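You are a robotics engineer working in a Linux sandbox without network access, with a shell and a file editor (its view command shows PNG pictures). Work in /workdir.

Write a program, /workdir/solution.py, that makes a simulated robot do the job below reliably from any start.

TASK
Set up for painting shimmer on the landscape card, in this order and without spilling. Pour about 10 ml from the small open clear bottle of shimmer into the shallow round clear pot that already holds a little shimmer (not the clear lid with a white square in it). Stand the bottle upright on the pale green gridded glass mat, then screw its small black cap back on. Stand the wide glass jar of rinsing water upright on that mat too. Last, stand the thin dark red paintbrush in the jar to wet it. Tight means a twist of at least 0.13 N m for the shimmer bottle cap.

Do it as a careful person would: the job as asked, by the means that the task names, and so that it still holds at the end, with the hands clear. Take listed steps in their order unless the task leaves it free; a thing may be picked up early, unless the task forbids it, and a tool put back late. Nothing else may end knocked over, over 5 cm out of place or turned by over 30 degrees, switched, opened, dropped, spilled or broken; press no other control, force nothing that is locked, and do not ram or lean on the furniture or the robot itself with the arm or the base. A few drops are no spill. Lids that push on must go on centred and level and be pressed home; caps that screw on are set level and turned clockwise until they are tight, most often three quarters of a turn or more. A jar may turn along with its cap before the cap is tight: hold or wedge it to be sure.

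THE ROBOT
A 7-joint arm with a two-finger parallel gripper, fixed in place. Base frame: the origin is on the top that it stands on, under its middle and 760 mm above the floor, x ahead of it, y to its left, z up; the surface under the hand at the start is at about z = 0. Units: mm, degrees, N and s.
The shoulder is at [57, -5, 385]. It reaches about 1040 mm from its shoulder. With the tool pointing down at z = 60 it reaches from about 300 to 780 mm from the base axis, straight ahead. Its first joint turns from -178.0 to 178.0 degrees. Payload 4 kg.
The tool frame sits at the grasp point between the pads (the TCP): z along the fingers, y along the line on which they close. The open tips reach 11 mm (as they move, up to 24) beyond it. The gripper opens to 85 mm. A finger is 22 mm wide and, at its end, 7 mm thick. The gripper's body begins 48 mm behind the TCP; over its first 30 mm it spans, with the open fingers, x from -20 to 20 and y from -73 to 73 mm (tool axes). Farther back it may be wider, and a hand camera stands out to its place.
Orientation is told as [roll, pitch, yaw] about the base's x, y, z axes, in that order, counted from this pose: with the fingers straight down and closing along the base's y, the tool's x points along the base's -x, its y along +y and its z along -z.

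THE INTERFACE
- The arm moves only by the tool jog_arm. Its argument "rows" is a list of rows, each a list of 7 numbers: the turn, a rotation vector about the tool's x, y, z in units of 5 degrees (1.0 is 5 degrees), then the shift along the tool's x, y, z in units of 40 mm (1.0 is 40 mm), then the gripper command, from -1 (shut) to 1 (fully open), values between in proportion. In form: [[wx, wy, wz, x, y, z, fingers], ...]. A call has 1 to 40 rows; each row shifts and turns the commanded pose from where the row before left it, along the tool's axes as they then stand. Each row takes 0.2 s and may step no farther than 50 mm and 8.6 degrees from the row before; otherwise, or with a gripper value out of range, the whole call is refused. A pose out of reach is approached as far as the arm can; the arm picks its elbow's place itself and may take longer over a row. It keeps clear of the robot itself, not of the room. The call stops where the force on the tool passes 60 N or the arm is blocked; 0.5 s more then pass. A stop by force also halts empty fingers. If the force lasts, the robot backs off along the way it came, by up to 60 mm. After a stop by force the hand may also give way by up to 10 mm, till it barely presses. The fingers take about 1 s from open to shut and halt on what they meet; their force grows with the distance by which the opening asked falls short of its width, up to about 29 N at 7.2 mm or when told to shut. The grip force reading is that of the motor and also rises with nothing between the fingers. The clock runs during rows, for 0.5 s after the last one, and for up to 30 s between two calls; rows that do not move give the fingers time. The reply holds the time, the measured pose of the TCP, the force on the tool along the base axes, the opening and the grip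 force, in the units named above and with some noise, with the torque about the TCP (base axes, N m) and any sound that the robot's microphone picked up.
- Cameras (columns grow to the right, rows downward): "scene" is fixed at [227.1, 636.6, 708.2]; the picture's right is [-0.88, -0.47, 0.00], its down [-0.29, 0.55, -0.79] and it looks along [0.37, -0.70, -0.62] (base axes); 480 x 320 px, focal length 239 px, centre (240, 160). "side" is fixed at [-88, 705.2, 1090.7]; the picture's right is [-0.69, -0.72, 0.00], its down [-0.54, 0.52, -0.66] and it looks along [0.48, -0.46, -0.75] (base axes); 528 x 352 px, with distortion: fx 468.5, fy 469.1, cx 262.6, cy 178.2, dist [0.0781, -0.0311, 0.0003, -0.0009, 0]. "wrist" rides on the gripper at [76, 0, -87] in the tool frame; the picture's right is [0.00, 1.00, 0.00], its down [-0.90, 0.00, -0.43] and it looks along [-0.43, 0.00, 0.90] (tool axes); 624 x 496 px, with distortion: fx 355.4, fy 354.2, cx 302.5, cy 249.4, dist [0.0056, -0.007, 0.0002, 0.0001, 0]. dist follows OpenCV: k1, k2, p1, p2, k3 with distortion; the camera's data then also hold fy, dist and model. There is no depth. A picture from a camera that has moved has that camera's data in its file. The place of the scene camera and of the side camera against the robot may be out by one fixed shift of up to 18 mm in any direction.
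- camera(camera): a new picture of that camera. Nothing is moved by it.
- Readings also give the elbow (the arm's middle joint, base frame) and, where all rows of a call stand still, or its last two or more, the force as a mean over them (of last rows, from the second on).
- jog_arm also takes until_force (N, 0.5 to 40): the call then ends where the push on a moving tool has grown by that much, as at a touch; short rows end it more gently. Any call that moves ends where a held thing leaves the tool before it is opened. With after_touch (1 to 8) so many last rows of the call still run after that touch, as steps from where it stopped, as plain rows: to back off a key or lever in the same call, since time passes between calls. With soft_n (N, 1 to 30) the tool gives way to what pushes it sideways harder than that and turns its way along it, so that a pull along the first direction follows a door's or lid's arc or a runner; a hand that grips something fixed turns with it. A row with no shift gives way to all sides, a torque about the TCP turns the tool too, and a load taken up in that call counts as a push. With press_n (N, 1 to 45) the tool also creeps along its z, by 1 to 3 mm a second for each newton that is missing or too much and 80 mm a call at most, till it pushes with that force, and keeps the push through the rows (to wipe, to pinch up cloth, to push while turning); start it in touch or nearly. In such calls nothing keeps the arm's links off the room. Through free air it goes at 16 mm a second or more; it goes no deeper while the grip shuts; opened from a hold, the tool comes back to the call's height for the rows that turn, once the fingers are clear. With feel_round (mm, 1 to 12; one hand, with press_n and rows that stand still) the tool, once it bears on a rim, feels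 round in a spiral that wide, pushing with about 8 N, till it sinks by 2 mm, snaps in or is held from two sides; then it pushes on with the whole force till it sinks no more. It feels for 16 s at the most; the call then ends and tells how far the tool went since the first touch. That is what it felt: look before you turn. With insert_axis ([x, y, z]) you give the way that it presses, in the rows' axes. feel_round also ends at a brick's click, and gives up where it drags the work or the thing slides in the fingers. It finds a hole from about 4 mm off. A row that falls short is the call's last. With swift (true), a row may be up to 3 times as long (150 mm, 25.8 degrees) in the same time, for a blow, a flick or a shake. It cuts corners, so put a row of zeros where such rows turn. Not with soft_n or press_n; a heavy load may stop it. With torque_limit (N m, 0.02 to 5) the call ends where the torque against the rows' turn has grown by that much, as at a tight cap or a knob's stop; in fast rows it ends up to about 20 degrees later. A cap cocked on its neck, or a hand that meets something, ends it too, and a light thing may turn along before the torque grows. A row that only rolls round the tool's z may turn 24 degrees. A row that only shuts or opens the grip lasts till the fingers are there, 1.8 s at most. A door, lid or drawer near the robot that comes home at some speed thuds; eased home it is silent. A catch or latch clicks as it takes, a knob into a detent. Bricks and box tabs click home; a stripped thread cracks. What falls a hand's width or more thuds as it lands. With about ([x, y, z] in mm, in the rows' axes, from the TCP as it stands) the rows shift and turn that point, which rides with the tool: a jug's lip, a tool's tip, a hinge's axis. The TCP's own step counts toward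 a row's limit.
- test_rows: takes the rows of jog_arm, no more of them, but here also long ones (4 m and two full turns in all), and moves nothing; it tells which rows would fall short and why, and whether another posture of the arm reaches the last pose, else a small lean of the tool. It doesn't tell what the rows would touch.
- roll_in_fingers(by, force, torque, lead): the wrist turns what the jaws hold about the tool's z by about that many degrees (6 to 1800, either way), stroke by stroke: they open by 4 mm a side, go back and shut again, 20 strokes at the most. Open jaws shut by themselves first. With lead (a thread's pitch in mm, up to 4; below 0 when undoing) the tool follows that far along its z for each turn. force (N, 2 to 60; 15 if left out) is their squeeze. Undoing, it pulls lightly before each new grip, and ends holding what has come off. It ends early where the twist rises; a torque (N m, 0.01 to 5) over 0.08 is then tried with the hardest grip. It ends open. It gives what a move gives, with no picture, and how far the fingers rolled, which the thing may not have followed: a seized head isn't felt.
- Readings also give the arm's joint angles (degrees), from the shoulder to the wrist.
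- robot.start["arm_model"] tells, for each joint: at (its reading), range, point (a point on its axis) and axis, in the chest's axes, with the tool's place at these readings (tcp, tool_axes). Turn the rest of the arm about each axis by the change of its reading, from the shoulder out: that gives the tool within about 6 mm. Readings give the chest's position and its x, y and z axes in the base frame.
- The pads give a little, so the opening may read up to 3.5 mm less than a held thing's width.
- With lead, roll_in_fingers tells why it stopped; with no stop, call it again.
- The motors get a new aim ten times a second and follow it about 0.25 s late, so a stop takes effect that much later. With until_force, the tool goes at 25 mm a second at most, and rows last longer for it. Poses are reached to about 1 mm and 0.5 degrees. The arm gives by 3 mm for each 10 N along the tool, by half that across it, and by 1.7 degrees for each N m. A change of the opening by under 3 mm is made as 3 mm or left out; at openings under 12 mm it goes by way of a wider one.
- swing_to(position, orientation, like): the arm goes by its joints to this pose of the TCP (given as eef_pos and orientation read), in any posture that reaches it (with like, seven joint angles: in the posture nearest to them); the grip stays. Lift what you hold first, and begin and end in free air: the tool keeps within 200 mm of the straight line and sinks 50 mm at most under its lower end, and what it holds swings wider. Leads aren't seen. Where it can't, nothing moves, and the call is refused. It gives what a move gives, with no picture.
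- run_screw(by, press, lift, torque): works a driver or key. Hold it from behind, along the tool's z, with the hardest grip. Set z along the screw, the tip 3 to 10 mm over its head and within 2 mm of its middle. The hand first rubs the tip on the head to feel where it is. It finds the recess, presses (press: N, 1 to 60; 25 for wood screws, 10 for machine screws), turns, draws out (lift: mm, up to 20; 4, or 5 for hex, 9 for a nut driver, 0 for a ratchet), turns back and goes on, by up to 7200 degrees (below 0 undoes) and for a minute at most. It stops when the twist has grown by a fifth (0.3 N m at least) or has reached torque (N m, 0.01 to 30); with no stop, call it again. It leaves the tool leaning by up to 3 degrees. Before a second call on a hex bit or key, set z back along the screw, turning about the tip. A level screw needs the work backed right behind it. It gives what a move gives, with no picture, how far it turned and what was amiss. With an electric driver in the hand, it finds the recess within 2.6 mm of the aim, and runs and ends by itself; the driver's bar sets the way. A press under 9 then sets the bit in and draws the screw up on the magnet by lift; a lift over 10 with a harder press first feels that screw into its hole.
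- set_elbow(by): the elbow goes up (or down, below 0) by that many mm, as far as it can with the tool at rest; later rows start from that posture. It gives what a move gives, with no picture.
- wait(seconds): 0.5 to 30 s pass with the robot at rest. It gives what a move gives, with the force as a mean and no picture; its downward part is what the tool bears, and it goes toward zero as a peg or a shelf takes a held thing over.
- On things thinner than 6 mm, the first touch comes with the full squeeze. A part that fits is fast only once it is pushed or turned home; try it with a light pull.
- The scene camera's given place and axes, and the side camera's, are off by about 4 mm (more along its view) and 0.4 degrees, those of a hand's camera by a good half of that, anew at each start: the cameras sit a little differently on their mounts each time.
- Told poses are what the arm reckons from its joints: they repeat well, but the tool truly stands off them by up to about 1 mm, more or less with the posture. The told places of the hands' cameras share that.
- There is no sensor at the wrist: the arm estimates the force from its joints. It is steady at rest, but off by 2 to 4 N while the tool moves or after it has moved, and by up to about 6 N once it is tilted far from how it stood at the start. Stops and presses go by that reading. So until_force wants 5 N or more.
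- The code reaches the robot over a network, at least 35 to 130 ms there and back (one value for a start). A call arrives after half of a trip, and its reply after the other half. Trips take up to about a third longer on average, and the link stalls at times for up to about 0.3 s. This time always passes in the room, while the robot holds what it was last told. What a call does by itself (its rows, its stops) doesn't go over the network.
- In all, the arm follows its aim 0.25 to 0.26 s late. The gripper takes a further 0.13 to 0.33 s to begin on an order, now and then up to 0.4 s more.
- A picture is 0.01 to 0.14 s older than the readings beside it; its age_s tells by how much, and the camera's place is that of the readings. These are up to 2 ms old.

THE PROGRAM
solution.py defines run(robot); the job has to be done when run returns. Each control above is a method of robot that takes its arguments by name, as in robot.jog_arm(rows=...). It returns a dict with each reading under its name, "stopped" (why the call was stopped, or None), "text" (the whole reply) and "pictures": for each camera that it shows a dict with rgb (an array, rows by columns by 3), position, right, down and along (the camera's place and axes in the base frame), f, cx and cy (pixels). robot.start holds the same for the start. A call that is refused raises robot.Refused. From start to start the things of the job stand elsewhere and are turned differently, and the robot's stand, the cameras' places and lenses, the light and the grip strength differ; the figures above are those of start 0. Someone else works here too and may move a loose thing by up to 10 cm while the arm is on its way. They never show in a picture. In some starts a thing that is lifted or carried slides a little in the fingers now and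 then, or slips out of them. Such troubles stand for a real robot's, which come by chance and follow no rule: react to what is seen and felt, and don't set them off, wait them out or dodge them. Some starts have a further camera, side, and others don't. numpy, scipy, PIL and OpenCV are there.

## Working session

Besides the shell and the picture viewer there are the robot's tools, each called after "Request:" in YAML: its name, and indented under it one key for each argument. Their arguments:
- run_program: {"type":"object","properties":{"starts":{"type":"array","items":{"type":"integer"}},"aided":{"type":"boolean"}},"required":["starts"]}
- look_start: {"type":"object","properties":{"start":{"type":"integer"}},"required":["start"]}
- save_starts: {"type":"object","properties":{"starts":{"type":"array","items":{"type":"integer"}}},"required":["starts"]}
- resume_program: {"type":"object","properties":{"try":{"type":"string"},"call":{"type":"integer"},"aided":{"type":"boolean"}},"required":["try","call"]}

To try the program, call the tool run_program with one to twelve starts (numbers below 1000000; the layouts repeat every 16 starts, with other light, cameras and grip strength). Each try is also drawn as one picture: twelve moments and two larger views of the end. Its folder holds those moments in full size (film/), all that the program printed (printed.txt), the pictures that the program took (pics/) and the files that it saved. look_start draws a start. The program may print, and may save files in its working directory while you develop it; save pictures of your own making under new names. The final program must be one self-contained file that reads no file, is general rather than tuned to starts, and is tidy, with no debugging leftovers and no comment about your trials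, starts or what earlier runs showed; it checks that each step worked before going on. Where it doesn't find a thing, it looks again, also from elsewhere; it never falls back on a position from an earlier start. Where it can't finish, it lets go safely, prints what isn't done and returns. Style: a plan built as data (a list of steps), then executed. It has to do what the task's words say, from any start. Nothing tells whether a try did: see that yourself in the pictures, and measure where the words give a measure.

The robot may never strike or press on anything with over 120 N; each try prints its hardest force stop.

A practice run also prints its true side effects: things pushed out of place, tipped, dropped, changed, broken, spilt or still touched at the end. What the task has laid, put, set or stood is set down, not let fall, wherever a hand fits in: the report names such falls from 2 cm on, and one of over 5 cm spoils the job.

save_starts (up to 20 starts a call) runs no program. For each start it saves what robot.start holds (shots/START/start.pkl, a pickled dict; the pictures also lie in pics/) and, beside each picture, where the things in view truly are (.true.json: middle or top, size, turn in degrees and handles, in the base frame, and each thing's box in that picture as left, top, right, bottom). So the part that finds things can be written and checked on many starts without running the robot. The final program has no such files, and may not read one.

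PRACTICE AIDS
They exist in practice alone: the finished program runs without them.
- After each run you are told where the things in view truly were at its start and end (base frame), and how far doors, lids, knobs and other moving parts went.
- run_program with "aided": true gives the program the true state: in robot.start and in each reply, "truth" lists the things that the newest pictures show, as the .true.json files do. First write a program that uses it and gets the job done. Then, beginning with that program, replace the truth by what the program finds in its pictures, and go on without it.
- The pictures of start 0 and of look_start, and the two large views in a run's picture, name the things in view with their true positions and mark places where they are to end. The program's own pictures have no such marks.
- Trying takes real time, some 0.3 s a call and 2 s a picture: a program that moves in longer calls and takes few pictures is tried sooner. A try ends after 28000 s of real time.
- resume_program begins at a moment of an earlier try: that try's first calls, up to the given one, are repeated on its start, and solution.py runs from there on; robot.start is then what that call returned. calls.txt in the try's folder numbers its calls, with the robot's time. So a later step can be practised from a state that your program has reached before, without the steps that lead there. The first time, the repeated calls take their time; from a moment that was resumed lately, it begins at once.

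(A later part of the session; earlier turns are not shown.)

```bash
cd /workdir; cat src/e_spot.py
```

```text
# ---------------------------------------------------------------- telling the things in pictures
#
# The desk and the mat are both green, and the things of the job are not. An edge of a round thing is
# (radius, height, from, to, sign): an arc on either hand, in degrees from the side that faces the camera
# (90 is the outline's flank), across which the picture gets greener outwards (sign 1) or inwards (-1).


def flanks(radius, low, high):
    return [(radius, z, 88, 88, 1) for z in np.arange(low, high, 2.5)]


@dataclass
class Looks:
    """`face` is the inner radius, outer radius and height of a ring that shows `tone`, counted from the desk's, give or take `spread`."""
    edges: tuple
    face: tuple
    tone: tuple
    spread: tuple
    least: float


BOTTLE = Looks(((18.3, 0, 0, 85, 1), (18.6, 42, 95, 130, 1), *flanks(18.8, 2, 45)),
               (0, 10, 24), (0.9, -0.15, -0.03), (0.7, 0.06, 0.09), 0.62)
CAP = Looks(((13.2, 13, 90, 180, 1), (13.0, 4, 0, 90, 1)), (0, 8, 14), (-0.25, -0.16, -0.07), (0.5, 0.07, 0.08), 0.55)
POT = Looks(((33.0, 3, 0, 90, 1), (31.6, 16, 90, 180, 1)), (24, 31, 10), (0.7, -0.12, 0.02), (0.5, 0.035, 0.04), 0.45)
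JAR = Looks(((32.8, 72, 90, 180, 1), (33.6, 66, 0, 90, 1), (29.3, 71, 0, 180, -1), (34.7, 2, 0, 85, 1)),
            (0, 20, 35), (0.35, -0.09, -0.02), (1.5, 0.1, 0.1), 0.38)


def contour(edges, eye):
    """Points on the edges as seen from an eye in the thing's frame, and the directions in which they get greener.

    Points of the left and the right side alternate.
    """
    points, normals = [], []
    for radius, z, first, last, sign in edges:
        flank = np.degrees(np.arccos(min(1.0, radius / np.hypot(*eye[:2]))))
        first, last = np.interp([first, last], [0, 90, 180], [0, flank, 180])
        count = 1 + int(radius * np.radians(last - first) / 2.5)
        arc = first + (last - first) * (np.arange(count) + 0.5) / count
        outward = along(heading_of(eye) + np.outer(arc, [1, -1]).ravel())
        points.append(radius * outward + z * UP)
        normals.append(sign * outward)
    return np.concatenate(points), np.concatenate(normals)


def edge_steps(shot, edges, pose, shifts, width):
    """How clearly a picture shows each edge point (about 1 at best) for each shift of the pose, and which are in view."""
    points, normals = contour(edges, placed(np.linalg.inv(pose), shot.eye))
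    image = blurred(shot.tones, max(0.7, 0.5 * width * shot.focal[0] / np.linalg.norm(shot.eye - pose[:3, 3])))
    (inner, _), (outer, seen) = (shot.sample(placed(pose, points + side * width * normals) + shifts[:, None], image)
                                 for side in (-1, 1))
    brighter, greener, _ = np.moveaxis(outer - inner, 2, 0)
    on_mat = pose[2, 3] > MAT_TOP / 2
    step = greener / 0.04 + np.maximum(brighter, 0) / 0.25 if on_mat else greener / 0.07
    return seen * (np.tanh(step) + 0.25 * np.tanh(np.abs(brighter) / 0.3)), seen


def fit_edges(shots, edges, pose, axes, reach):
    """The pose, shifted along two axes by up to `reach`, that suits the pictures best; and how well both sides do."""
    shots = [shot for shot in shots if shot.sample(placed(pose, contour(edges, np.ones(3) * 99)[0])[None])[1].mean() > 0.2]
    if not shots:
        return pose, 0.0
    for half, cell, width in ((reach, 1.5, 1.6), (2.0, 0.25, 0.8)):
        shifts = lattice((0, 0), half, cell)[..., :2].reshape(-1, 2) @ axes
        steps, seen = (np.hstack(parts) for parts in zip(*(edge_steps(shot, edges, pose, shifts, width) for shot in shots)))
        pose = shifted(pose, shifts[(steps.sum(1) / (seen.sum(1) + 10)).argmax()])
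    total, count = 0.0, 0
    for shot in shots:
        steps, seen = (part.reshape(-1, 2) for part in edge_steps(shot, edges, pose, np.zeros((1, 3)), 1.6))
        total, count = total + steps[seen.all(1)].sum(0).min(), count + seen.all(1).sum()
    return pose, total / max(count, 0.5 * len(steps))


def arc_map(shots, edges, grid, cell):
    """How nearly the pictures show the arcs of a round thing that stands at each point of a grid."""
    total, weight = np.zeros((2, *grid.shape[:2]), np.float32)
    arcs = [edge for edge in edges if edge[3] > edge[2]]
    for shot, (radius, z, first, last, sign) in itertools.product(shots, arcs):
        green, seen = shot.sample(grid + z * UP, blurred(shot.tones[..., 1], 1.0))
        slope = sign * np.dstack(np.gradient(blurred(green, 0.8))[::-1])
        slope *= seen[..., None] / (np.linalg.norm(slope, axis=2, keepdims=True) + 0.012)
        facing = np.degrees(np.arccos(np.clip((unit(slope + 1e-9) * unit((shot.eye - grid)[..., :2] + 1e-9)).sum(2), -1, 1)))
        slope[(facing < first - 10) | (facing > last + 10)] = 0
        offsets = lattice((0, 0), radius + cell, cell)[..., :2] + 1e-9
        ring = np.maximum(1 - np.abs(np.linalg.norm(offsets, axis=2) - radius) / cell, 0)
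        total += sum(cv2.filter2D(slope[..., k], -1, ring * unit(offsets)[..., k]) for k in (0, 1))
        weight += cv2.filter2D(seen.astype(np.float32), -1, ring) * (last - first) / 180
    whole = sum(radius * (last - first) for radius, _, first, last, _ in arcs) * np.pi / 90 / cell
    return total / (weight + 0.5 * whole)


def tone_map(shots, looks, desk_tone, grid, cell):
    """How nearly the best picture shows the tone of a thing that stands at each point of a grid: 0 to 1."""
    inner, outer, z = looks.face
    radii = apart(lattice((0, 0), outer, cell), (0, 0))
    likeness, face = np.zeros(grid.shape[:2]), ((radii >= inner) & (radii <= outer)).astype(np.float32)
    for shot in shots:
        tones, seen = shot.sample(grid + z * UP, blurred(shot.tones, 1.0))
        count = cv2.filter2D(seen.astype(np.float32), -1, face)
        tones = cv2.filter2D(tones * seen[..., None], -1, face) / np.maximum(count, 1)[..., None]
        unlike = (((tones - desk_tone - looks.tone) / looks.spread) ** 2).sum(2)
        likeness = np.maximum(likeness, np.exp(-unlike / 2) * (count > face.sum() / 2))
    return likeness


def find_round(shots, looks, desk, around, reach):
    """The foot of a thing with these looks within reach of a point, or None."""
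    cell = 3.0
    grid = lattice(around, reach + 45, cell, MAT_TOP / 2)
    likeness = tone_map(shots, looks, desk.desk_tone, grid, cell)
    score = arc_map(shots, looks.edges, grid, cell) * likeness * (apart(grid, around) < reach)
    peaks = (score == ndimage.maximum_filter(score, 7)) & (score > 0.03)
    best, found = looks.least * (0.7 if reach < 10 else 1.0), None
    for _, place, like in sorted(zip(-score[peaks], grid[peaks].tolist(), likeness[peaks]))[:6]:
        pose, match = fit_edges(shots, looks.edges, frame(at_height(place, desk.mat.floor(place))), np.eye(3)[:2], 6)
        DEBUG.append((match, like, pose[:3, 3]))
        if match * like > best:
            best, found = match * like, pose[:3, 3]
    return found


DEBUG = []
RED_LENGTH, RED_MIDDLE = 142.0, 18.0
BOTTLE_RADIUS, BORE, LABEL_LINE = 18.5, 17.2, 40.5


def find_brush(shots, desk, around, reach, z):
    """The middle of the dark red brush, lying at this height, and its heading from the bristles; or None."""
    cell = max(0.6, reach / 350)
    grid = lattice(around, reach + 110, cell, z)
    total, count = np.zeros((*grid.shape[:2], 4), np.float32), np.zeros((*grid.shape[:2], 1), np.float32)
    for shot in shots:
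        tones, seen = shot.sample(grid)
        ridge = cv2.morphologyEx(blurred(tones[..., 1], 0.6 / cell), cv2.MORPH_BLACKHAT, disc(7 / cell))
        total += seen[..., None] * np.dstack([ridge, tones - desk.desk_tone])
        count += seen[..., None]
    ridge, _, green, yellow = np.moveaxis(total / np.maximum(count, 1), 2, 0)
    parts, _ = ndimage.label((ridge > 0.14) & (green < -0.25) & (yellow < 0.15), np.ones((3, 3)))
    for label, box in enumerate(ndimage.find_objects(parts), 1):
        inside = parts[box] == label
        if inside.sum() * cell ** 2 < 250:
            continue
        points, strength = grid[box][inside], ridge[box][inside]
        centre = np.average(points, 0, strength)
        axes = np.linalg.svd((points - centre) * strength[:, None], full_matrices=False)[2]
        run, across = ((points - centre) @ axes[:2].T).T
        middle = centre + (run.max() + run.min()) / 2 * axes[0]
        if abs(np.ptp(run) - RED_LENGTH) < 10 and across.std() < 2.6 and apart(middle, around) < reach + RED_MIDDLE:
            ends = [ferrule_contrast(shots, middle + side * np.ptp(run) / 2 * axes[0], side * axes[0]) for side in (-1, 1)]
            DEBUG.append((np.ptp(run), across.std(), *ends, centre))
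            handle = axes[0] * (1 if ends[0] > ends[1] else -1)
            return middle - RED_MIDDLE * handle, heading_of(handle)
    return None


def ferrule_contrast(shots, end, onward):
    """How clearly a grey ferrule and then dark bristles go on from an end of the red handle."""
    contrast = 0.0
    for first, last, tone, scale in ((3, 20, 1, 0.04), (25, 30, 0, 0.3)):
        line = end + np.arange(first, last, 0.5)[:, None] * onward
        strip = line + np.array([-4.5, -1.0, 0.0, 1.0, 4.5])[:, None, None] * np.cross(UP, onward)
        cuts = [tones[:, seen.all(0), tone] for tones, seen in (shot.sample(strip) for shot in shots)]
        dips = [np.minimum(cut[0], cut[4]) - cut[1:4].mean(0) for cut in cuts]
        contrast += np.tanh(np.median(np.concatenate([*dips, [0.0]])) / scale)
    return contrast


def liquid_level(shots, foot):
    """The height of the shimmer in the standing bottle, or None.

    It is read where the pale surface meets the far wall, against the dark line round the top of the label.
    """
    heights, total = np.arange(8.0, 52.0, 0.1), 0.0
    for shot in shots:
        def wall(radius, zs):
            ring = radius * along(heading_of(foot - shot.eye) + np.linspace(-60, 60, 40))
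            return shot.sample(foot + zs[:, None, None] * UP + ring, blurred(shot.tones, 0.7))[0]

        offsets = np.arange(-6.0, 6.0, 0.1)
        label = wall(-BOTTLE_RADIUS, LABEL_LINE + offsets)[..., 0]
        line = np.tanh((ndimage.grey_closing(label, (35, 1)) - label) / 0.25).mean(1) * np.exp(-offsets ** 2 / 18)
        tones = wall(BORE, heights + offsets[line.argmax()])
        tones[..., 0] = np.minimum(tones[..., 0], np.median(tones[:150, 10:30, 0]) + 0.15)
        brighter, greener, _ = np.moveaxis(20 * ndimage.gaussian_filter1d(tones, 8, 0, order=1), 2, 0)
        total += (np.tanh(np.maximum(-brighter, 0) / 0.25) + np.tanh(np.maximum(greener, 0) / 0.06) / 2).mean(1) / len(shots)
    peaks = (total == ndimage.maximum_filter1d(total, 41)) & (total > max(0.35, 0.7 * total.max()))
    if not peaks.any():
        return None
    return np.average(heights, weights=(np.abs(heights - heights[peaks][0]) < 2.5) * np.maximum(total - 0.7 * total[peaks][0], 0))


def cap_slide(shot, pose):
    """By how much the held cap seems to lie beyond this pose along its x, going by its dark lower edge."""
    slides = np.arange(-9.0, 9.0, 0.1)
    points, normals = contour([(12.6, 0.8, 0, 60, 1)], placed(np.linalg.inv(pose), shot.eye))
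    inner, outer = (shot.sample(placed(pose, points + slides[:, None, None] * [1, 0, 0] + side * normals),
                                blurred(shot.tones[..., 0], 1.0))[0] for side in (-0.4, 0.4))
    return slides[np.minimum(outer - inner, 1.0).mean(1).argmax()]


def turned_along(before, after, foot):
    """Whether the bottle's label has followed the camera round between two pictures, rather than stood still."""
    def likeness(*bearings):
        strips = []
        for shot, bearing in zip((before, after), bearings):
            wall = foot + np.arange(10.0, 42.0)[:, None, None] * UP + BOTTLE_RADIUS * along(bearing + np.arange(-40.0, 41.0))
            strip = shot.sample(wall)[0][..., 0]
            strip = np.tanh((blurred(strip, 2) - blurred(strip, 8)) / 0.1)
            strips.append(unit((strip - strip.mean(1, keepdims=True)).ravel()))
        return max(strips[0] @ np.roll(strips[1], shift) for shift in range(-8, 9))

    first, second = (heading_of(shot.eye - foot) for shot in (before, after))
    middle = first + wrap(second - first) / 2
    DEBUG.append((likeness(first, second), likeness(middle, middle)))
    return likeness(first, second) > likeness(middle, middle)


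def leans_in_jar(shots, desk, foot):
    """Whether all pictures show the red handle leaning out over the rim of the jar at this foot."""
    headings, leans = (grid.ravel() for grid in np.meshgrid(np.arange(0.0, 360.0, 3.0), np.radians(np.arange(24.0, 46.0, 2.0))))
    ways = along(headings) * np.sin(leans)[:, None] + UP * np.cos(leans)[:, None]
    lines = (foot + 29 * along(headings) + 75 * UP)[:, None] + np.arange(0.0, 70.0, 2.0)[:, None] * ways[:, None]
    red = [shot.sample(lines, cv2.erode(blurred(shot.tones[..., 1], 1.0), disc(3)))[0] < desk.desk_tone[1] - 0.3 for shot in shots]
    DEBUG.append(np.mean(red, 2).min(0).max())
    return np.mean(red, 2).min(0).max() > 0.7
```

```bash
cd /workdir; cat src/f_job.py
```

```text
# ---------------------------------------------------------------- handling

STANDOFF = 85.0
LIFTS = (20.0, 36.0, 55.0, 90.0, 130.0)
STRAY = 130.0


def side_grips(thing, base, height, leans):
    """Leaning grips round an upright thing, from the robot's side first. A grip is a heading and a pose in the thing's frame."""
    outward = heading_of(thing.foot - base)
    choices = sorted(itertools.product(range(-120, 121, 10), enumerate(leans)), key=lambda c: abs(c[0]) + 25 * c[1][0])
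    return [(outward + swing, hand_pose(height * UP, 0.0, lean)) for swing, (_, lean) in choices]


def cap_grips(cap, base):
    """Grips from above; the last ones lean inwards, for a cap close to the robot."""
    outward, point = heading_of(cap.foot - base), (fingertip(2 * cap.radius) + 2.5) * UP
    return ([(outward + swing, hand_pose(point, 0.0)) for swing in (0, 180, 60, -60, 120, -120)]
            + [(outward + swing, hand_pose(point + 0.12 * abs(lean) * UP, 0.0, lean))
               for swing, lean in ((180, 8), (0, -8), (180, 15), (0, -15))])


def brush_grips(brush, base):
    """Grips from above on the handle; the last ones lean inwards, for a brush close to the robot."""
    sideways = along(heading_of(brush.foot - base) + 90 - brush.heading)
    return [(brush.heading, frame([reach - brush.length / 2, 0, 0], turn(lean * sideways))
             @ hand_pose((fingertip(20) - brush.radius + 3) * UP, 0.0))
            for lean in (0, 5, 9) for reach in (118, 130, 108)]


class Bench:
    """The robot at the desk: it looks for things, takes them up and sets them down.

    A goal is a list of poses that a held thing is to go through. `grasp` is the held thing's pose in the tool frame.
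    """

    def __init__(self, robot):
        self.robot, self.arm = robot, Arm(robot)
        self.bottle = Round("shimmer bottle", BOTTLE_RADIUS, 74.0, BOTTLE, ((51.5, BOTTLE_RADIUS), (61.5, 9.2)))
        self.cap = Round("cap", 13.0, 14.0, CAP)
        self.pot = Round("shimmer pot", 33.0, 19.0, POT)
        self.jar = Round("rinsing jar", 35.0, 74.0, JAR)
        self.brush = Brush("red paintbrush", 2.5, 178.0)
        self.pilot = Pilot(self.arm, [self.bottle, self.cap, self.pot, self.jar, self.brush])
        self.mount, self.desk = np.eye(4), None
        self.held, self.grasp, self.opening = None, None, 85.0

    # Looking

    def shoot(self):
        shot = Shot(self.robot.camera(camera="wrist")["pictures"]["wrist"], self.arm.pose, self.arm.gap)
        shot.camera = shot.told @ self.mount
        return shot

    def views(self, sights):
        """Pictures along those of the lines of sight (target, azimuth, slant, distance) that the hand can take."""
        return [self.shoot() for sight in sights if self.pilot.visit(viewing_poses(*sight))]

    def sweep(self, mat, offset=0.0):
        """Pictures of the mat and of the desk all round it."""
        bearing = self.pilot.bearing + offset
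        over = [(mat.centre, bearing + swing, slant, distance) for swing, slant, distance in ((-110, 20, 400), (0, 15, 300), (110, 20, 400))]
        around = [(mat.centre + 380 * along(azimuth), azimuth, 28, 480) for azimuth in bearing + np.arange(135, -181, -45)]
        return self.views(over + [sight for sight in around if apart(sight[0], self.arm.chain.foot) > 200])

    def survey(self):
        """Finds the mat and the things of the job, and maps what else stands on the desk."""
        base = self.arm.chain.foot
        shots = [Shot(picture, *((self.arm.pose, self.arm.gap) if name == "wrist" else ()))
                 for name, picture in self.robot.start["pictures"].items() if name != "wrist" or self.arm.reading is self.robot.start]
        mat = find_mat(shots, base, 900) or find_mat(
            self.views([(base + 520 * along(bearing), bearing, 15, 520) for bearing in (0, 35, 70, -35)]), base, 900)
        if mat:
            self.arm.chain.lane = at_height(mat.centre - base, 0.0)
            shots = self.sweep(mat)
            self.mount = camera_mount(shots)
            for shot in shots:
                shot.camera = shot.told @ self.mount
            mat = find_mat(shots, mat.centre, 400)
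        if not mat:
            raise Setback("the mat is not in sight")
        self.desk = Desk(shots, mat, base)
        for thing in self.pilot.things:
            self.spot(thing, shots, mat.centre, 600)
        self.chart(shots)
        self.pilot.desk = self.desk

    def chart(self, shots):
        for shot in shots:
            self.desk.add(shot, [thing for thing in self.pilot.things if thing.foot is not None])
        self.desk.carve()

    def spot(self, thing, shots, around, reach):
        """Tells whether pictures show a thing within reach of a point, and notes where."""
        if isinstance(thing, Round):
            found = find_round(shots, thing.looks, self.desk, around, reach)
            if found is not None:
                thing.foot = found
        else:
            found = find_brush(shots, self.desk, around, reach, self.desk.mat.floor(around) + thing.radius)
            if found is not None:
                thing.foot, thing.heading = at_height(found[0], self.desk.mat.floor(found[0])), found[1]
        return found is not None

    def close_views(self, thing, distances=(250, 330)):
        """Two slanting pictures of a tall thing, or a steep one of a low thing, from where the arm gets to easily."""
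        target, tall = thing.foot + thing.radius * UP, isinstance(thing, Round) and thing.height > 50
        inward = heading_of(thing.foot - self.desk.mat.centre) if self.desk.mat.inside(thing.foot) < -20 else self.pilot.bearing
        shots, taken = [], []
        for direct, distance in ((True, distances[0]), *((False, distance) for distance in distances)):
            for swing in (-50, 50, -25, 25, 0, -90, 90):
                if len(shots) <= tall and all(abs(swing - other) > 40 for other in taken):
                    if self.pilot.visit(viewing_poses(target, inward + swing, 38 if tall else 18, distance), direct):
                        shots.append(self.shoot())
                        taken.append(swing)
        return shots

    def searches(self, thing):
        """Ever wider searches, each as its pictures and the circle that they cover."""
        if thing.foot is not None:
            last, bearing = thing.foot, heading_of(thing.foot - self.desk.base)
            for swings, distance in (((-70, 70), 330), ((-130, 0, 130), 400)):
                yield self.views([(last, bearing + swing, 22, distance) for swing in swings]), last, 2 * STRAY
        for offset in (22, -11):
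            yield self.sweep(self.desk.mat, offset), self.desk.mat.centre, 600

    def find(self, thing):
        """Looks closely at a thing, unless that has just been done; searches for it if it is not where it was."""
        searches = self.searches(thing)
        for _ in range(8):
            if thing.shots is None and thing.foot is not None:
                last, shots = thing.foot, self.close_views(thing)
                if self.spot(thing, shots, last, 30):
                    thing.shots = shots
                    if self.desk.mat.inside(thing.foot) < 0:
                        self.chart(shots)
                elif self.spot(thing, shots, last, STRAY):
                    continue
            if thing.shots is not None:
                return
            if not any(self.spot(thing, *search) for search in searches):
                break
        raise Trouble(f"the {thing.name} is not in sight")

    # Taking hold

    def errands(self, thing, start, grasp, goals, lifts=LIFTS):
        """Ways to carry a thing to each goal that is clear, the lowest first.

        A way is two lists of tool poses: from the lift to above the goal, and those of the goal.
        """
        load, gap, first = placed(grasp, thing.shell()), 2 * thing.radius, shifted(start, LIFTS[0] * UP)

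        def passable(*stops):
            return self.pilot.passable([first, *route(stops[0], stops, 20)], gap, 2.5 * MARGIN, thing, load)

        def via(corner, above, short):
            """From a corner on to `short` of the goal, and only there up to its height."""
            near = shifted(above, short * along(heading_of(corner[:3, 3] - above[:3, 3])))
            return [corner, shifted(near, (corner[2, 3] - near[2, 3]) * UP), near, above]

        goals = ([pose @ np.linalg.inv(grasp) for pose in goal] for goal in goals)
        goals = [goal for goal in goals if self.pilot.clearance(route(goal[0], goal), gap, thing).min() >= MARGIN][:12]
        for lift in lifts if goals else ():
            lifted = shifted(start, lift * UP)
            corners = [lifted] + [shifted(lifted, far * along(h)) for far in (80, 160) for h in range(0, 360, 30)]
            corners = [corner for corner in corners if passable(first, lifted, corner)]
            for goal in goals:
                above = raised(goal[0], lifted[2, 3])
                corners.sort(key=lambda c: 1.05 * apart(c[:3, 3], start[:3, 3]) + apart(c[:3, 3], above[:3, 3]))
                ways = (via(corner, above, short) for corner in corners for short in (0, 70, 140))
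                way = passable(above) and next((way for way in ways if passable(way[1]) and passable(*way)), None)
                if way:
                    yield [lifted, *way], goal

    def plan_grip(self, thing, grips, opening, goals):
        """The first grip that serves one of the goals, by preference with room round it and a low carry; and the way to it."""
        chain = self.arm.chain
        for need, lifts in ((3 * MARGIN, LIFTS[:1]), (MARGIN, LIFTS[:1]), (MARGIN, LIFTS[1:]), (0.0, LIFTS)):
            for thing.heading, grip in grips:
                hand = thing.pose @ grip
                approach = route(backed(hand, STANDOFF), [hand], 12)
                if self.pilot.clearance(approach, opening, thing).min() < need or not len(chain.postures(hand)):
                    continue
                paths = [np.concatenate([approach[3::3], route(hand, way + goal)])
                         for way, goal in itertools.islice(self.errands(thing, hand, np.linalg.inv(grip), goals(), lifts), 12)]
                way = paths and self.pilot.way(backed(hand, STANDOFF),
                                               lambda q: np.max([chain.follow(q, path, ROOM)[1] for path in paths], 0))
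                if way:
                    return grip, way
        raise Trouble(f"there is no safe grip on the {thing.name}")

    def reach_for(self, thing, grips, opening, goals):
        """Brings the open fingers round a thing, with a last look on the way."""
        self.find(thing)
        grip, way = self.plan_grip(thing, grips(thing, self.desk.base), opening, goals)
        self.pilot.take(way)
        thing.shots, heading = None, thing.heading
        if not self.spot(thing, [self.shoot()], thing.foot, 8) or abs(wrap(thing.heading - heading)) > 10:
            raise Setback(f"the {thing.name} is no longer in its place")
        self.opening, hand = opening, thing.pose @ grip
        self.arm.grip(opening)
        self.arm.move(backed(hand, 25))
        if self.arm.jog(route(self.arm.aim, [hand], 5), until_force=10):
            raise Setback(f"the fingers met something at the {thing.name}")

    def shut_on(self, thing):
        self.arm.grip(0)
        self.held, self.grasp = thing, np.linalg.inv(self.arm.pose) @ thing.pose
        self.grasp[1, 3] = 0.0
        self.check_hold()

    @property
    def holding(self):
        return self.held is not None and -3.5 < self.arm.gap - 2 * self.held.radius < 2 and self.arm.reading["grip_force"] > 4

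    def check_hold(self):
        if not self.holding:
            raise Setback(f"the {self.held.name} is not in the fingers")

    # Carrying and setting down

    def tool_for(self, pose):
        """The tool pose that puts the held thing at this pose."""
        return pose @ np.linalg.inv(self.grasp)

    def carry(self, goals):
        """Carries the held thing to above the start of a goal that the arm can work through; gives that goal."""
        start, best = self.arm.pose, (-5.0, None, None)
        for count, (way, goal) in enumerate(self.errands(self.held, start, self.grasp, goals)):
            room = self.arm.chain.follow(self.arm.joints[None], route(start, way + goal), -5)[1][0]
            best = max(best, (room, way, goal), key=lambda option: option[0])
            if best[0] > 1.5 * ROOM - count:
                break
        _, way, goal = best
        if way is None:
            raise Setback(f"there is no safe way for the {self.held.name}")
        self.arm.move(way[0], step=6)
        self.check_hold()
        self.arm.move(*way[1:], step=12, swivel=4)
        self.check_hold()
        return [pose @ self.grasp for pose in goal]

    def bring(self, goals, target):
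        """Carries the held thing to the start of a goal, and makes sure from there that its target has stayed put."""
        for _ in range(3):
            goal, last = self.carry(goals()), target.foot
            self.arm.move(self.tool_for(goal[0]), step=8)
            shots = [self.shoot()]
            if self.spot(target, shots, last, 6):
                target.foot = (target.foot + last) / 2
                return goal
            target.shots = None
            if not self.spot(target, shots, last, STRAY):
                break
        raise Setback(f"the {target.name} is no longer in its place")

    def places(self, thing, near):
        """Free spots on the mat for a round thing, the best first."""
        desk = self.desk
        cells = desk.grid[desk.inside > thing.radius + 10] + MAT_TOP * UP
        busy = ndimage.binary_closing(ndimage.binary_opening(desk.covered & (desk.inside > 0), disc(2)), disc(4))
        others = [other for other in self.pilot.things if other is not thing and other.foot is not None]
        slack = np.min([desk.lookup(CELL * ndimage.distance_transform_edt(~busy), cells),
                        *(other.distance(cells) - 6 for other in others)], 0) - thing.radius
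        merit = np.minimum(slack, 30) + np.minimum(desk.mat.inside(cells) - thing.radius, 25) - apart(cells, near) / 25
        merit -= np.maximum(np.abs(apart(cells, desk.base) - 500) - 100, 0) / 4
        for other in others:
            if other is not self.pot:
                merit -= np.maximum(thing.radius + 105 - apart(cells, other.foot), 0)
        merit[slack < 4] = -np.inf
        for _ in range(5):
            if np.isfinite(merit.max()):
                best = cells[merit.argmax()]
                merit[apart(cells, best) < 50] = -np.inf
                yield best

    def stands(self, thing, near):
        """Goals that stand a thing on the mat, turning it as little as will do."""
        for place in self.places(thing, near):
            for swing in (0, 40, -40, 90, -90):
                pose = frame(place, turn((thing.heading + swing) * UP))
                yield [shifted(pose, 15 * UP), pose]

    def set_down(self, goals):
        """Carries the held thing to a goal, lowers it until it touches, and lets go."""
        thing, pose = self.held, self.carry(goals)[-1]
        if not self.arm.feel(self.tool_for(shifted(pose, -14 * UP))):
            raise Setback(f"the {thing.name} did not meet the surface")
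        self.check_hold()
        self.let_go()

    def let_go(self):
        """Opens the fingers and draws them back, noting where to look for what they held."""
        if self.held is not None:
            place = (self.arm.pose @ self.grasp)[:3, 3]
            self.held.foot, self.held = at_height(place, self.desk.mat.floor(place)), None
        self.arm.grip(self.opening)
        self.arm.move(backed(self.arm.pose, STANDOFF), step=15)
        self.arm.grip(85)
        self.opening = 85.0

    def recover(self):
        """Gets the hand empty and clear after a setback, putting back what it still holds."""
        self.arm.wait(1)
        self.arm.aim = self.arm.pose
        if self.holding:
            try:
                return self.set_down([[shifted(self.held.pose, 15 * UP), self.held.pose]])
            except Setback:
                if self.holding:
                    self.arm.feel(shifted(self.arm.pose, -self.arm.pose[2, 3] * UP))
        if self.arm.pose[2, 3] < CRUISE - 20 or self.arm.opening < 85:
            self.let_go()
```

```bash
cd /workdir; cat src/g_steps.py; cat aided.py; cat tmp/stub.py
```

```text
# ---------------------------------------------------------------- the job

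DOSE, SHORTFALL, SETTLING = 10.0, 1.8, 20.0
LEVEL_PER_ML = 1000 / (np.pi * BORE ** 2)
CAP_SEAT, THREAD_SINK, CAP_GRIP = 66.0, 3.0, 25.5


def tilt_for(level):
    """The tilt at which the bottle keeps back shimmer up to this level."""
    return float(np.interp(level, [8.0, 16.0, 22.5, 33.3, 52.0], [98.0, 90.2, 86.0, 80.0, 68.5]))


def pouring_pose(bottle, pot, heading, tilt):
    """The bottle tilted towards a heading, just clear of the pot: upright it is beside it, and then its lip comes over it."""
    pose = frame(pot.foot - np.interp(tilt, [0, 55], [66, 6]) * along(heading), turn(heading * UP) @ turn([0, tilt, 0]))
    pose = pose @ frame([-bottle.radius_at(bottle.height), 0, -bottle.height])
    shell = placed(pose, bottle.shell())
    under = pot.foot[2] + np.interp(apart(shell, pot.foot) - pot.radius, [8, 20], [pot.height, 4])
    return shifted(pose, (np.max(under - shell[:, 2]) + 11) * UP)


def brush_pose(brush, jar, heading, lean, tip):
    """The brush with its bristles at `tip` (ahead, up) from the jar's foot, leaning towards the heading."""
    pose = frame(jar.foot + tip[0] * along(heading) + tip[1] * UP, turn(heading * UP) @ turn([0, lean - 90, 0]))
    return pose @ frame([brush.length / 2, 0, 0])


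class Job(Bench):
    """The steps of the task, and the checks that tell whether each is done."""

    def __init__(self, robot):
        super().__init__(robot)
        self.level = self.level_wanted = self.level_aimed = None
        self.cap_seated = self.cap_tight = self.brush_dipped = False

    def surveyed(self):
        return self.pilot.desk is not None

    def on_mat(self, thing):
        self.find(thing)
        return self.desk.mat.inside(thing.foot) > thing.radius

    # The shimmer

    def dose_poured(self):
        """Reads the level in the bottle, and tells whether it has gone down by the dose since it was first read."""
        self.find(self.bottle)
        self.level = liquid_level(self.bottle.shots, self.bottle.foot)
        if self.level is None:
            self.level = liquid_level(self.close_views(self.bottle, (200, 290)), self.bottle.foot)
        if self.level is None:
            raise Trouble("the level of the shimmer cannot be seen")
        if self.level_wanted is None:
            self.level_wanted = self.level - DOSE * LEVEL_PER_ML
        self.note("level", self.level, "poured", DOSE - (self.level - self.level_wanted) / LEVEL_PER_ML)
        return self.level - self.level_wanted < SHORTFALL * LEVEL_PER_ML

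    def pours(self):
        outward, last = heading_of(self.pot.foot - self.desk.base), tilt_for(self.level_wanted) + 3
        for heading in sorted(outward + np.arange(-150, 151, 30), key=lambda h: abs(wrap(h - self.bottle.heading))):
            yield [pouring_pose(self.bottle, self.pot, heading, tilt) for tilt in (0, 30, 55, 70, last)]

    def take_bottle(self, goals):
        self.reach_for(self.bottle, functools.partial(side_grips, height=32, leans=(55, 45, 63)), 65, goals)
        self.shut_on(self.bottle)

    def pour(self):
        """Tilts the bottle to where it keeps back just what is to stay in it, lets it run, and stands it down again."""
        bottle, pot, arm = self.bottle, self.pot, self.arm
        self.find(pot)
        self.take_bottle(self.pours)
        heading = heading_of(self.bring(self.pours, pot)[0][:3, 0])

        def tilt_to(last, swivel):
            now = np.degrees(np.arccos(min(1.0, (arm.pose @ self.grasp)[2, 2])))
            tilts = np.linspace(now, last, int(abs(last - now) / swivel) + 2)[1:]
            arm.move(*(self.tool_for(pouring_pose(bottle, pot, heading, tilt)) for tilt in tilts))
            self.check_hold()

        missed = 0.0 if self.level_aimed is None else self.level - self.level_aimed
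        try:
            tilt_to(tilt_for(self.level) - 6, 3.5)
            tilt_to(tilt_for(self.level_wanted - missed / 2), 0.6)
            self.note("tilt", tilt_for(self.level_wanted - missed / 2), np.degrees(np.arccos((arm.pose @ self.grasp)[2, 2])))
            arm.wait(SETTLING)
            self.level_aimed = self.level_wanted - missed / 2
        finally:
            if self.holding:
                tilt_to(0.0, 3.5)
        self.check_hold()
        bottle.heading = heading
        self.set_down(self.stands(bottle, pot.foot))

    def bottle_on_mat(self):
        return self.on_mat(self.bottle)

    def stand_bottle(self):
        self.take_bottle(lambda: self.stands(self.bottle, self.bottle.foot))
        self.set_down(self.stands(self.bottle, self.bottle.foot))

    # The cap

    def cap_places(self):
        for swing in (0, 60, -60, 120, -120, 180):
            over = frame(self.bottle.foot + (self.bottle.height + 16) * UP, turn((self.cap.heading + swing) * UP))
            yield [over @ frame([-28, 0, 0]), over]

    def regauge_cap(self, shot):
        """Corrects the grasp by what a picture shows of the cap in the fingers."""
        self.grasp = self.grasp @ frame([cap_slide(shot, self.arm.pose @ self.grasp), 0, 0])

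    def seat_cap(self):
        """Lowers the cap over the neck. If it lands on the rim, lifts it and tries the likeliest place that is left."""
        bottle, cap, arm = self.bottle, self.cap, self.arm
        self.find(bottle)
        self.reach_for(cap, cap_grips, 50, self.cap_places)
        self.shut_on(cap)
        level = self.bring(self.cap_places, bottle)[0][:3, :3]
        rim = bottle.foot[2] + bottle.height
        spots = lattice(bottle.foot, 6, 0.25, rim + 10)
        odds = np.exp(-apart(spots, bottle.foot) ** 2 / 2) + 0.03 * np.exp(-apart(spots, bottle.foot) ** 2 / 8)
        for _ in range(24):
            hover = self.tool_for(frame(spots.reshape(-1, 3)[blurred(odds, 3).argmax()], level))
            arm.move(raised(arm.aim, hover[2, 3]), hover, step=6)
            arm.feel(shifted(hover, -28 * UP))
            self.check_hold()
            shot, landed = self.shoot(), arm.pose @ self.grasp
            self.note("cap landed", (landed[:3, 3] - bottle.foot).round(1), round(cap_slide(shot, landed), 1))
            if abs(landed[2, 3] - bottle.foot[2] - CAP_SEAT) < 2.5 and abs(cap_slide(shot, landed)) < 1.8:
                self.regauge_cap(shot)
                cap.foot, self.held, self.cap_seated = (arm.pose @ self.grasp)[:3, 3], None, True
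                return arm.grip(45)
            if landed[2, 3] < rim - 17:
                break
            self.grasp = self.grasp @ frame((rim - landed[2, 3]) * UP)
            self.regauge_cap(shot)
            odds *= 1 - 0.95 * np.exp(-apart(spots, (arm.pose @ self.grasp)[:3, 3]) ** 2 / 1.3)
        bottle.shots = None
        arm.move(shifted(arm.aim, 28 * UP), step=6)
        raise Setback("the cap did not go over the neck")

    def screw_cap(self):
        """Runs the cap down its thread, while bearing on the bottle so that it stays still, and then tightens it."""
        bottle, cap, arm = self.bottle, self.cap, self.arm
        bottle.shots, self.opening = None, 45.0
        for strokes in (2, 1):
            arm.grip(45)
            arm.move(hand_pose(at_height(cap.foot, bottle.foot[2] + CAP_SEAT + CAP_GRIP), heading_of(arm.aim[:3, 0])), step=15)
            arm.wind_up()
            shot, heading = self.shoot(), heading_of(arm.aim[:3, 0])
            self.note("cap off", cap_slide(shot, frame(cap.foot, turn(heading * UP))))
            cap.foot = cap.foot + np.clip(cap_slide(shot, frame(cap.foot, turn(heading * UP))), -3, 3) * along(heading)
            arm.move(hand_pose(at_height(cap.foot, arm.aim[2, 3]), heading))
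            arm.grip(0)
            if not -3.5 < arm.gap - 2 * cap.radius < 1:
                raise Setback("the cap does not sit level on the bottle")
            for _ in range(strokes):
                arm.press(12, 150)
            arm.ease()
            cap.foot = at_height(arm.pose[:3, 3], bottle.foot[2] + CAP_SEAT - THREAD_SINK)
        arm.grip(45)
        arm.move(shifted(arm.aim, 22 * UP), step=10)
        arm.wind_up()
        tight = self.tighten_cap()
        self.opening = arm.opening
        self.let_go()
        if not tight:
            raise Setback("the cap is not tight yet")
        bottle.foot, cap.foot = at_height(cap.foot, bottle.foot[2]), None
        bottle.height, self.cap_tight = CAP_SEAT - THREAD_SINK + cap.height, True

    def tighten_cap(self):
        """Twists the cap's top under the fingertips, pressing so hard that the mat holds the bottle until it is tight.

        Tells whether it came to that: the cap is down, and the bottle turns along.
        """
        arm, tight = self.arm, False
        arm.grip(STANCE)
        touched = arm.feel(shifted(arm.aim, -18 * UP))
        self.note("cap top", arm.pose[2, 3] - self.bottle.foot[2], arm.gap)
        if touched and abs(arm.pose[2, 3] - fingertip(0) - self.cap.foot[2] - self.cap.height) < 2.2:
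            arm.press(20)
            arm.press(44)
            arm.press(44, 40, 4)
            shots = [self.shoot()]
            while not tight and len(shots) < 4:
                arm.press(44, 40, 4)
                shots.append(self.shoot())
                tight = turned_along(*shots[-2:], at_height(arm.pose[:3, 3], self.bottle.foot[2]))
                self.note("tight", tight, np.round(DEBUG[-1], 2), arm.gap)
            arm.press(20)
            arm.ease()
        arm.jog(route(arm.aim, [backed(arm.aim, 10)], 5))
        return tight

    def cap_on_neck(self):
        return self.cap_seated

    def bottle_closed(self):
        if self.cap_tight and not self.on_mat(self.bottle):
            raise Trouble("the bottle has left the mat")
        return self.cap_tight

    # The jar and the brush

    def jar_on_mat(self):
        return self.on_mat(self.jar)

    def stand_jar(self):
        jar = self.jar
        self.reach_for(jar, functools.partial(side_grips, height=53, leans=(35, 20, 48, 60)), 85, lambda: self.stands(jar, jar.foot))
        self.shut_on(jar)
        self.set_down(self.stands(jar, jar.foot))

    def dip(self, heading):
        """Level short of the jar, upright over it, down into it, and leaning on its rim."""
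        return [brush_pose(self.brush, self.jar, heading, lean, tip)
                for lean, tip in ((90, (-178, 96)), (14, (-8, 104)), (14, (-8, 30)), (27, (-8, 7)))]

    def dips(self):
        outward = heading_of(self.jar.foot - self.desk.base)
        return [self.dip(outward + swing) for swing in (0, 30, -30, 60, -60, 90, -90, 120, -120)]

    def wet_brush(self):
        brush, jar, arm = self.brush, self.jar, self.arm
        self.find(jar)
        self.reach_for(brush, brush_grips, 22, self.dips)
        arm.feel(shifted(arm.aim, -7 * UP))
        arm.move(shifted(arm.pose, 0.5 * UP))
        self.shut_on(brush)
        _, upright, lowered, leaning = map(self.tool_for, self.dip(heading_of(self.bring(self.dips, jar)[0][:3, 0])))
        arm.move(upright, step=12, swivel=5)
        self.check_hold()
        arm.move(lowered, step=10)
        arm.move(leaning, step=4, swivel=2)
        arm.grip(22)
        self.opening, self.brush_dipped = 30.0, True
        self.let_go()

    def brush_in_jar(self):
        """Looks for the handle over the jar's rim, from farther off than usual so as to keep clear of it."""
        if not self.brush_dipped:
            return False
        handle = Round("handle of the brush", 95.0, 150.0, foot=self.jar.foot)
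        self.pilot.things.append(handle)
        shots = self.close_views(self.jar, (330, 400))
        self.brush_dipped = self.spot(self.jar, shots, self.jar.foot, 30) and leans_in_jar(shots, self.desk, self.jar.foot)
        if not self.brush_dipped:
            self.pilot.things.remove(handle)
        return self.brush_dipped

    def note(self, *a):
        pass


STANCE = 12.0
ATTEMPTS = 5

PLAN = [
    ("look over the desk", Job.survey, Job.surveyed),
    ("pour about 10 ml of shimmer into the pot", Job.pour, Job.dose_poured),
    ("stand the bottle on the mat", Job.stand_bottle, Job.bottle_on_mat),
    ("set the cap on the bottle", Job.seat_cap, Job.cap_on_neck),
    ("screw the cap tight", Job.screw_cap, Job.bottle_closed),
    ("stand the jar on the mat", Job.stand_jar, Job.jar_on_mat),
    ("stand the brush in the jar", Job.wet_brush, Job.brush_in_jar),
]


def perform(job, action, done):
    """Carries out a step until its check passes, freeing the hand after each setback."""
    for attempt in range(ATTEMPTS + 1):
        try:
            if done(job):
                return
            if attempt < ATTEMPTS:
                action(job)
        except Setback as setback:
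            print(f"Setback: {setback}.")
            job.recover()
    raise Trouble(f"it did not work in {ATTEMPTS} attempts")


def run(robot):
    job = Job(robot)
    for number, (name, action, done) in enumerate(PLAN):
        try:
            perform(job, action, done)
        except (Trouble, robot.Refused) as trouble:
            with contextlib.suppress(Trouble, robot.Refused):
                job.recover()
            print(f"Could not {name}: {trouble}.")
            print("Not done:", "; ".join(step[0] for step in PLAN[number:]))
            return
        print(f"Done: {name}.")
"development harness: the real program, with logging; truth (if given) is only printed"
from dev import *
import traceback
NAMES={'shimmer bottle':'shimmer bottle','cap':'shimmer bottle cap','shimmer pot':'clear shimmer pot','rinsing jar':'rinsing jar','red paintbrush':'fine red paintbrush'}
class Aided(Job):
    tag='s'
    def shoot(self):
        self.robot.tag=self.tag+':'+sys._getframe(1).f_code.co_name.replace('<listcomp>','view'); shot=super().shoot()
        t=self.held and self.robot.now.get(NAMES[self.held.name])
        if t:
            P=self.arm.pose@self.grasp
            c=placed(P,[0,0,getattr(self.held,'height',0)/2]); print('  HELD',self.held.name,((t['centre']-c)@self.arm.pose[:3,:3]).round(1),t['tilt'],round(np.degrees(np.arccos(min(1,P[2,2])))))
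        b,c=self.robot.now.get('shimmer bottle'),self.robot.now.get('shimmer bottle cap')
        if b and c and self.tag in('screw_cap',): print('  YAW',b['yaw'],(b['yaw']-c['yaw'])%360)
        return shot
    def note(self,*a): print('  NOTE',*[round(float(x),2) if isinstance(x,float) else x for x in a])
    def find(self,thing):
        old=self.tag; self.tag=old+'/'+thing.name.split()[-1]
        try: return super().find(thing)
        finally: self.tag=old
    def spot(self,thing,shots,around,reach):
        DEBUG.clear(); ok=super().spot(thing,shots,around,reach); t=self.robot.truth.get(NAMES[thing.name])
        sc=sorted([round(float(d[0]*d[1]),2) for d in DEBUG],reverse=True)[:2] if isinstance(thing,Round) else ''
        print('  SPOT',thing.name.split()[-1],reach,'ok' if ok else 'MISS',sc,(thing.foot-t['centre'])[:2].round(1) if t and thing.foot is not None else '')
        return ok
    def plan_grip(self,thing,*a):
        t0=time.time(); r=super().plan_grip(thing,*a); print('  PLAN',thing.name,round(time.time()-t0),'s'); return r
    def recover(self):
        traceback.print_exc(file=open('trace.txt','a')); dump(self,f'state_setback{self.robot.n}.pkl'); return super().recover()
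def dump(J,name):
    r=J.robot; J.robot=J.arm.robot=None
    try: pickle.dump((J.__dict__,r.truth,r.n),open(name,'wb'))
    finally: J.robot=J.arm.robot=r
def restore(path,robot=None,cls=None):
    cls=cls or Aided; d,T,n=pickle.load(open(path,'rb')); J=cls.__new__(cls); J.__dict__.update(d)
    if robot is not None:
        robot.truth={**T,**robot.truth}; robot.n=n; robot.last=J.arm.reading
    J.robot=J.arm.robot=robot; J.T=T
    return J
class Tee:
    def __init__(s,f): s.f=f; s.keep=[]
    def write(s,x):
        s.f.write(x)
        if x.startswith('Setback'): s.keep.append(x[:110])
    def flush(s): pass
def go(robot,cls=Aided,only=None):
    r=Spy(robot); out=sys.stdout; sys.stdout=tee=Tee(open('log.txt','w',buffering=1)); log=tee.keep
    J=cls(r)
    for label,step,done in PLAN[:only]:
        J.tag={'survey':'s'}.get(step.__name__,step.__name__); t0=time.time()
        try: perform(J,step,done)
        except Exception as e:
            traceback.print_exc(file=open('trace.txt','a')); log.append(f'FAILED {label} #{r.n} {e!r}'); dump(J,'state_failed.pkl'); break
        log.append(f'{step.__name__} #{r.n} {time.time()-t0:.0f}s'); dump(J,f'state_{step.__name__}.pkl')
    print('; '.join(log)); sys.stdout=out; print('; '.join(log))
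import sys
sys.path.insert(0,'/workdir')
from aided import *
def run(robot): go(robot)
```

```bash
cd /workdir; cat dev.py; cat t_hold2.py; cat solution.py; cat t_plan.py; ls runs | tail -40
```

```text
"development helpers: loads src parts, logs calls, saves pictures"
import glob,pickle,time,sys,os
for _f in sorted(glob.glob('/workdir/src/*.py')): exec(compile(open(_f).read(),_f,'exec'),globals())
class Spy:
    def __init__(s,robot,verbose=True):
        s._r=robot; s.start=robot.start; s.Refused=robot.Refused; s.n=0; s.last=robot.start; s.verbose=verbose; s.tag=''; s.truth={}
        s.note(robot.start)
    def note(s,l):
        s.now={t['name']:t for t in l.get('truth') or []}; s.truth.update(s.now)
    def __getattr__(s,name):
        def f(**k):
            try: l=getattr(s._r,name)(**k)
            except s.Refused as e: print('  REFUSED',name,np.round(k.get('like',[])),str(e)[:200]); raise
            s.n+=1; s.note(l)
            if name=='camera':
                c=k['camera']; pic=dict(l['pictures'][c]); pic.pop('rgb')
                pickle.dump(dict(pic=pic,reading={a:b for a,b in s.last.items() if a in('eef_pos','orientation','finger_gap','time','joint angles')},truth=l.get('truth'),tag=s.tag),open(f'{s.n:03d}_{c}.pkl','wb'))
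                if s.verbose: print(f'#{s.n} camera {c} {s.tag}')
            elif 'eef_pos' in l:
                s.last=l
                extra=[x for x in l['text'].split('\n') if not x.startswith(('time','eef','orient','wrist_f','moment','finger_gap','grip_f','joint','elbow','chest'))]
                if s.verbose: print(f'#{s.n}',name,{a:b for a,b in k.items() if a not in('rows','position','orientation','like')} or '',len(k.get('rows',[])),'t',l['time'],l['eef_pos'],l['orientation'],'F',l['wrist_force'],'M',l['moment'],'gap',l['finger_gap'],l['grip_force'],'q',[round(x) for x in l['joint angles']],*extra)
            elif s.verbose: print(f'#{s.n}',name,l['text'][:300])
            return l
        return f
    def pic(s,tag,cam='wrist'):
        s.tag=tag; l=s.camera(camera=cam); s.tag=''; return l
    def at(s,name):
        t=s.truth[name]; return np.array([*t['centre'][:2],t['foot_top_z'][0]],float)
    def show(s,*names):
        for n in names:
            t=s.truth.get(n); print('   TRUTH',n,t and (t['centre'],t['yaw'],t['tilt'],t['foot_top_z'],{k:v for k,v in t.items() if k not in('name','centre','size','yaw','tilt','foot_top_z')}))
def loadrun(d,cam='wrist'):
    out=[]
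    pngs=sorted(glob.glob(f'{d}/pics/*_{cam}.png'),key=lambda f:int(os.path.basename(f).split('_')[0]))
    pk=sorted(glob.glob(f'{d}/*_{cam}.pkl')); pngs=pngs[len(pngs)-len(pk):]
    for f,png in zip(pk,pngs):
        x=pickle.load(open(f,'rb')); x['n']=int(os.path.basename(f).split('_')[0])
        x['pic']['rgb']=cv2.imread(png)[...,::-1].copy()
        r=x['reading']; x['pose']=frame(r['eef_pos'],Rotation.from_euler('xyz',r['orientation'],degrees=True).as_matrix()@FINGERS_DOWN)
        x['T']={t['name']:t for t in x['truth'] or []}
        out.append(x)
    return out

def sheet(d,tags,cols=3,z=1.0,crop=None,cam='wrist',out='/workdir/tmp/m.png',gam=1.0):
    from mont import mont
    if os.path.exists(out): os.remove(out)
    L=loadrun(d,cam); ims=[]
    for t in tags:
        for x in L:
            if x['tag']==t or x['n']==t:
                i=x['pic']['rgb'][...,::-1]
                if crop: i=i[crop[1]:crop[3],crop[0]:crop[2]]
                i=cv2.resize((255*(i/255.)**gam).astype(np.uint8),None,fx=z,fy=z,interpolation=cv2.INTER_CUBIC if z>=1 else cv2.INTER_AREA)
                cv2.putText(i,f"{x['n']} {x['tag']}",(4,14),0,.5,(0,255,255)); ims.append(i)
    mont(ims,out,cols)
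def crops(d,tags,name,half=45,out='/workdir/tmp/m.png',cols=4,px=440,gam=0.8,dz=0,show=True):
    "crops round a true thing, scaled alike"
    from cam0 import View as V
    from mont import mont
    ims=[]
    for x in loadrun(d) if isinstance(d,str) else d:
        if (tags is None or x['tag'] in tags or x['n'] in tags) and name in x['T']:
            v=V(x['pic']); c=np.array(x['T'][name]['centre'])+dz*UP; w=unit(c-v.o); rt=unit(np.cross(w,UP)) if abs(w[2])<.97 else v.A[0]; dn=np.cross(w,rt)
            a,b=np.meshgrid(np.linspace(-half,half,px),np.linspace(-half,half,px))
            i=(255*(v.sample(c+a[...,None]*rt+b[...,None]*dn)/255.)**gam).astype(np.uint8)[...,::-1].copy()
            cv2.putText(i,f"{x['n']} {x['tag']}",(4,14),0,.5,(0,255,255)); ims.append(i)
    if show: mont(ims,out,cols)
    return ims
from t_hold import *
def neck_slide(before,after,grasp,span=120):
    slides=lattice((0,0),10,0.5)[...,[0,2,1]].reshape(-1,3)
    ring=np.arange(6.5,12,0.15)[:,None,None]*along(180+np.linspace(-span,span,30))+74*UP
    def edges(shot,slides):
        points=placed(shot.tool@grasp,ring.reshape(-1,3)+slides[:,None])
        tones=shot.sample(points,blurred(shot.tones[...,0],0.8))[0].reshape(len(slides),*ring.shape[:2])
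        e=np.tanh(np.abs(np.gradient(tones,axis=1))/0.03)
        return unit((e-e.mean(1,keepdims=True)).reshape(len(slides),-1))
    like=edges(after,slides)@edges(before,np.zeros((1,3)))[0]
    return slides[like.argmax()],like.max(),like[len(like)//2]
for span in (120,170):
  print(span)
  for k in range(4,16):
    L=[d for d in D if d[0].startswith(f'21/{k}/')]; ref=L[0]; grasp=np.linalg.inv(ref[1].tool)@ref[2]
    out=[]
    for name,s,pose,off in L[1:]:
        sl,m,z=neck_slide(ref[1],s,grasp,span); out.append(f'{sl[0]:4.1f},{sl[2]:4.1f} {m:.2f}')
    print(k,' | '.join(out), (L[-1][3]-ref[3]).round(0))
import sys; sys.path.insert(0,'/workdir')
from aided import *
def run(robot):
    r=Spy(robot); out=sys.stdout; sys.stdout=open('log.txt','w',buffering=1); res=[]
    J=Aided(r); J.survey(); J.find(J.bottle); J.stand_bottle()
    bottle,cap,arm=J.bottle,J.cap,J.arm
    J.find(bottle); J.reach_for(cap,cap_grips,50,J.cap_places); J.shut_on(cap)
    level=J.bring(J.cap_places,bottle)[0][:3,:3]
    def truth():
        J.shoot(); b=r.truth['shimmer bottle']; c=r.truth['shimmer bottle cap']
        return np.array([*b['centre'][:2],5.]),b['tilt'],np.array(c['centre']),c['tilt']
    def trial(kind,off):
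        b0,*_=truth(); hang=r.truth['shimmer bottle']['centre'][2]>43
        if hang: raise Exception('hanging')
        rim=frame(b0+74*UP,level)@frame([*off,0])
        arm.move(raised(arm.aim,J.tool_for(rim)[2,3]+8),J.tool_for(shifted(rim,8*UP)),step=6)
        txt=''
        if kind=='round':
            arm.move(J.tool_for(shifted(rim,2*UP)))
            arm.reading=r.jog_arm(rows=[[0,0,0,0,0,0,-1]]*4,press_n=9,feel_round=4); arm.aim=arm.pose
            txt=' '.join(x for x in arm.reading['text'].split('\n') if not x.startswith(('time','eef','orient','wrist_f','moment','finger_gap','grip_f','joint','elbow','chest','mean')))[:110]
        else:
            tilt,depth=kind
            def hook(t,side,z): return J.tool_for(rim@frame([0,9.7+side,z],turn([-t,0,0]))@frame([0,-9.7,0]))
            arm.move(hook(tilt,3,3),step=6,swivel=4)
            arm.move(hook(tilt,3,-depth),hook(tilt,-2,-depth),hook(0,-2,-depth),step=1.5,swivel=3)
            arm.move(hook(0,-1.5,-3.6),step=1); txt=str(arm.reading['wrist_force'])
        z=(arm.pose@J.grasp)[2,3]-5
        b1,bt,c,ct=truth()
        arm.jog(route(arm.aim,[J.tool_for(frame(at_height((arm.pose@J.grasp)[:3,3],90),level))],4))
        res.append(f"{kind} {off} {'IN ' if c[2]<84.5 else 'out'} z{z:.1f} moved {((b1-b0)@level)[:2].round(0)} tilt {bt} cap tilt {ct} {txt}")
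        print(res[-1])
    try:
        for kind in ((15,1.6),(20,2.2)):
            for off in ((1.5,0),(-1.5,0),(0,1.5),(0,-1.5),(1.2,1.2),(-1.2,-1.2),(2.5,0)):
                trial(kind,off)
        trial('round',(1.2,-1))
    except Exception as e: res.append(repr(e))
    sys.stdout=out; print('\n'.join(res))
from aided import *
np.set_printoptions(precision=0,suppress=True,linewidth=200)
def fix(J):
    for t,lk in zip(J.pilot.things,(BOTTLE,CAP,POT,JAR,None)): t.looks=lk
    J.pilot.refused=[]; J.arm.chain.limits[0,1]=112; J.level_wanted=24.; return J
for k in range(4,16):
  out=[]
  for st,name,grips,op,goals in (('survey','bottle',functools.partial(side_grips,height=32,leans=(55,45,63)),65,lambda:J.pours()),('stand_bottle','cap',cap_grips,50,lambda:J.cap_places()),('stand_bottle','jar',functools.partial(side_grips,height=53,leans=(35,20,48,60)),85,lambda:J.stands(J.jar,J.jar.foot)),('stand_jar','brush',brush_grips,22,lambda:J.dips())):
    f=f'runs/021_start{k}/state_{st}.pkl'
    if not os.path.exists(f): continue
    J=fix(restore(f)); t=getattr(J,name); t0=time.time()
    try:
        g,w=Job.plan_grip(J,t,grips(t,J.desk.base),op,goals); hand=t.pose@g
        way,goal=next(J.errands(t,hand,np.linalg.inv(g),goals()))
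        out.append(f"{name} {time.time()-t0:.0f}s lift {way[0][2,3]-hand[2,3]:.0f} corner {apart(way[1][:3,3],hand[:3,3]):.0f} short {apart(way[3][:3,3],way[4][:3,3]):.0f} sw{len(w[1])}")
    except Trouble as e: out.append(f'{name} {time.time()-t0:.0f}s FAIL')
  print(k,' | '.join(out))
018_start0
018_start3
019_start3
020_start0
020_start1
020_start2
020_start4
021_start10
021_start11
021_start12
021_start13
021_start14
021_start15
021_start4
021_start5
021_start6
021_start7
021_start8
021_start9
022_start10
023_start4
024_start4
025_start0
025_start1
025_start10
025_start11
025_start12
025_start14
025_start2
025_start3
025_start4
025_start5
025_start6
025_start7
026_start12
026_start6
026_start7
027_start12
027_start6
027_start7
```

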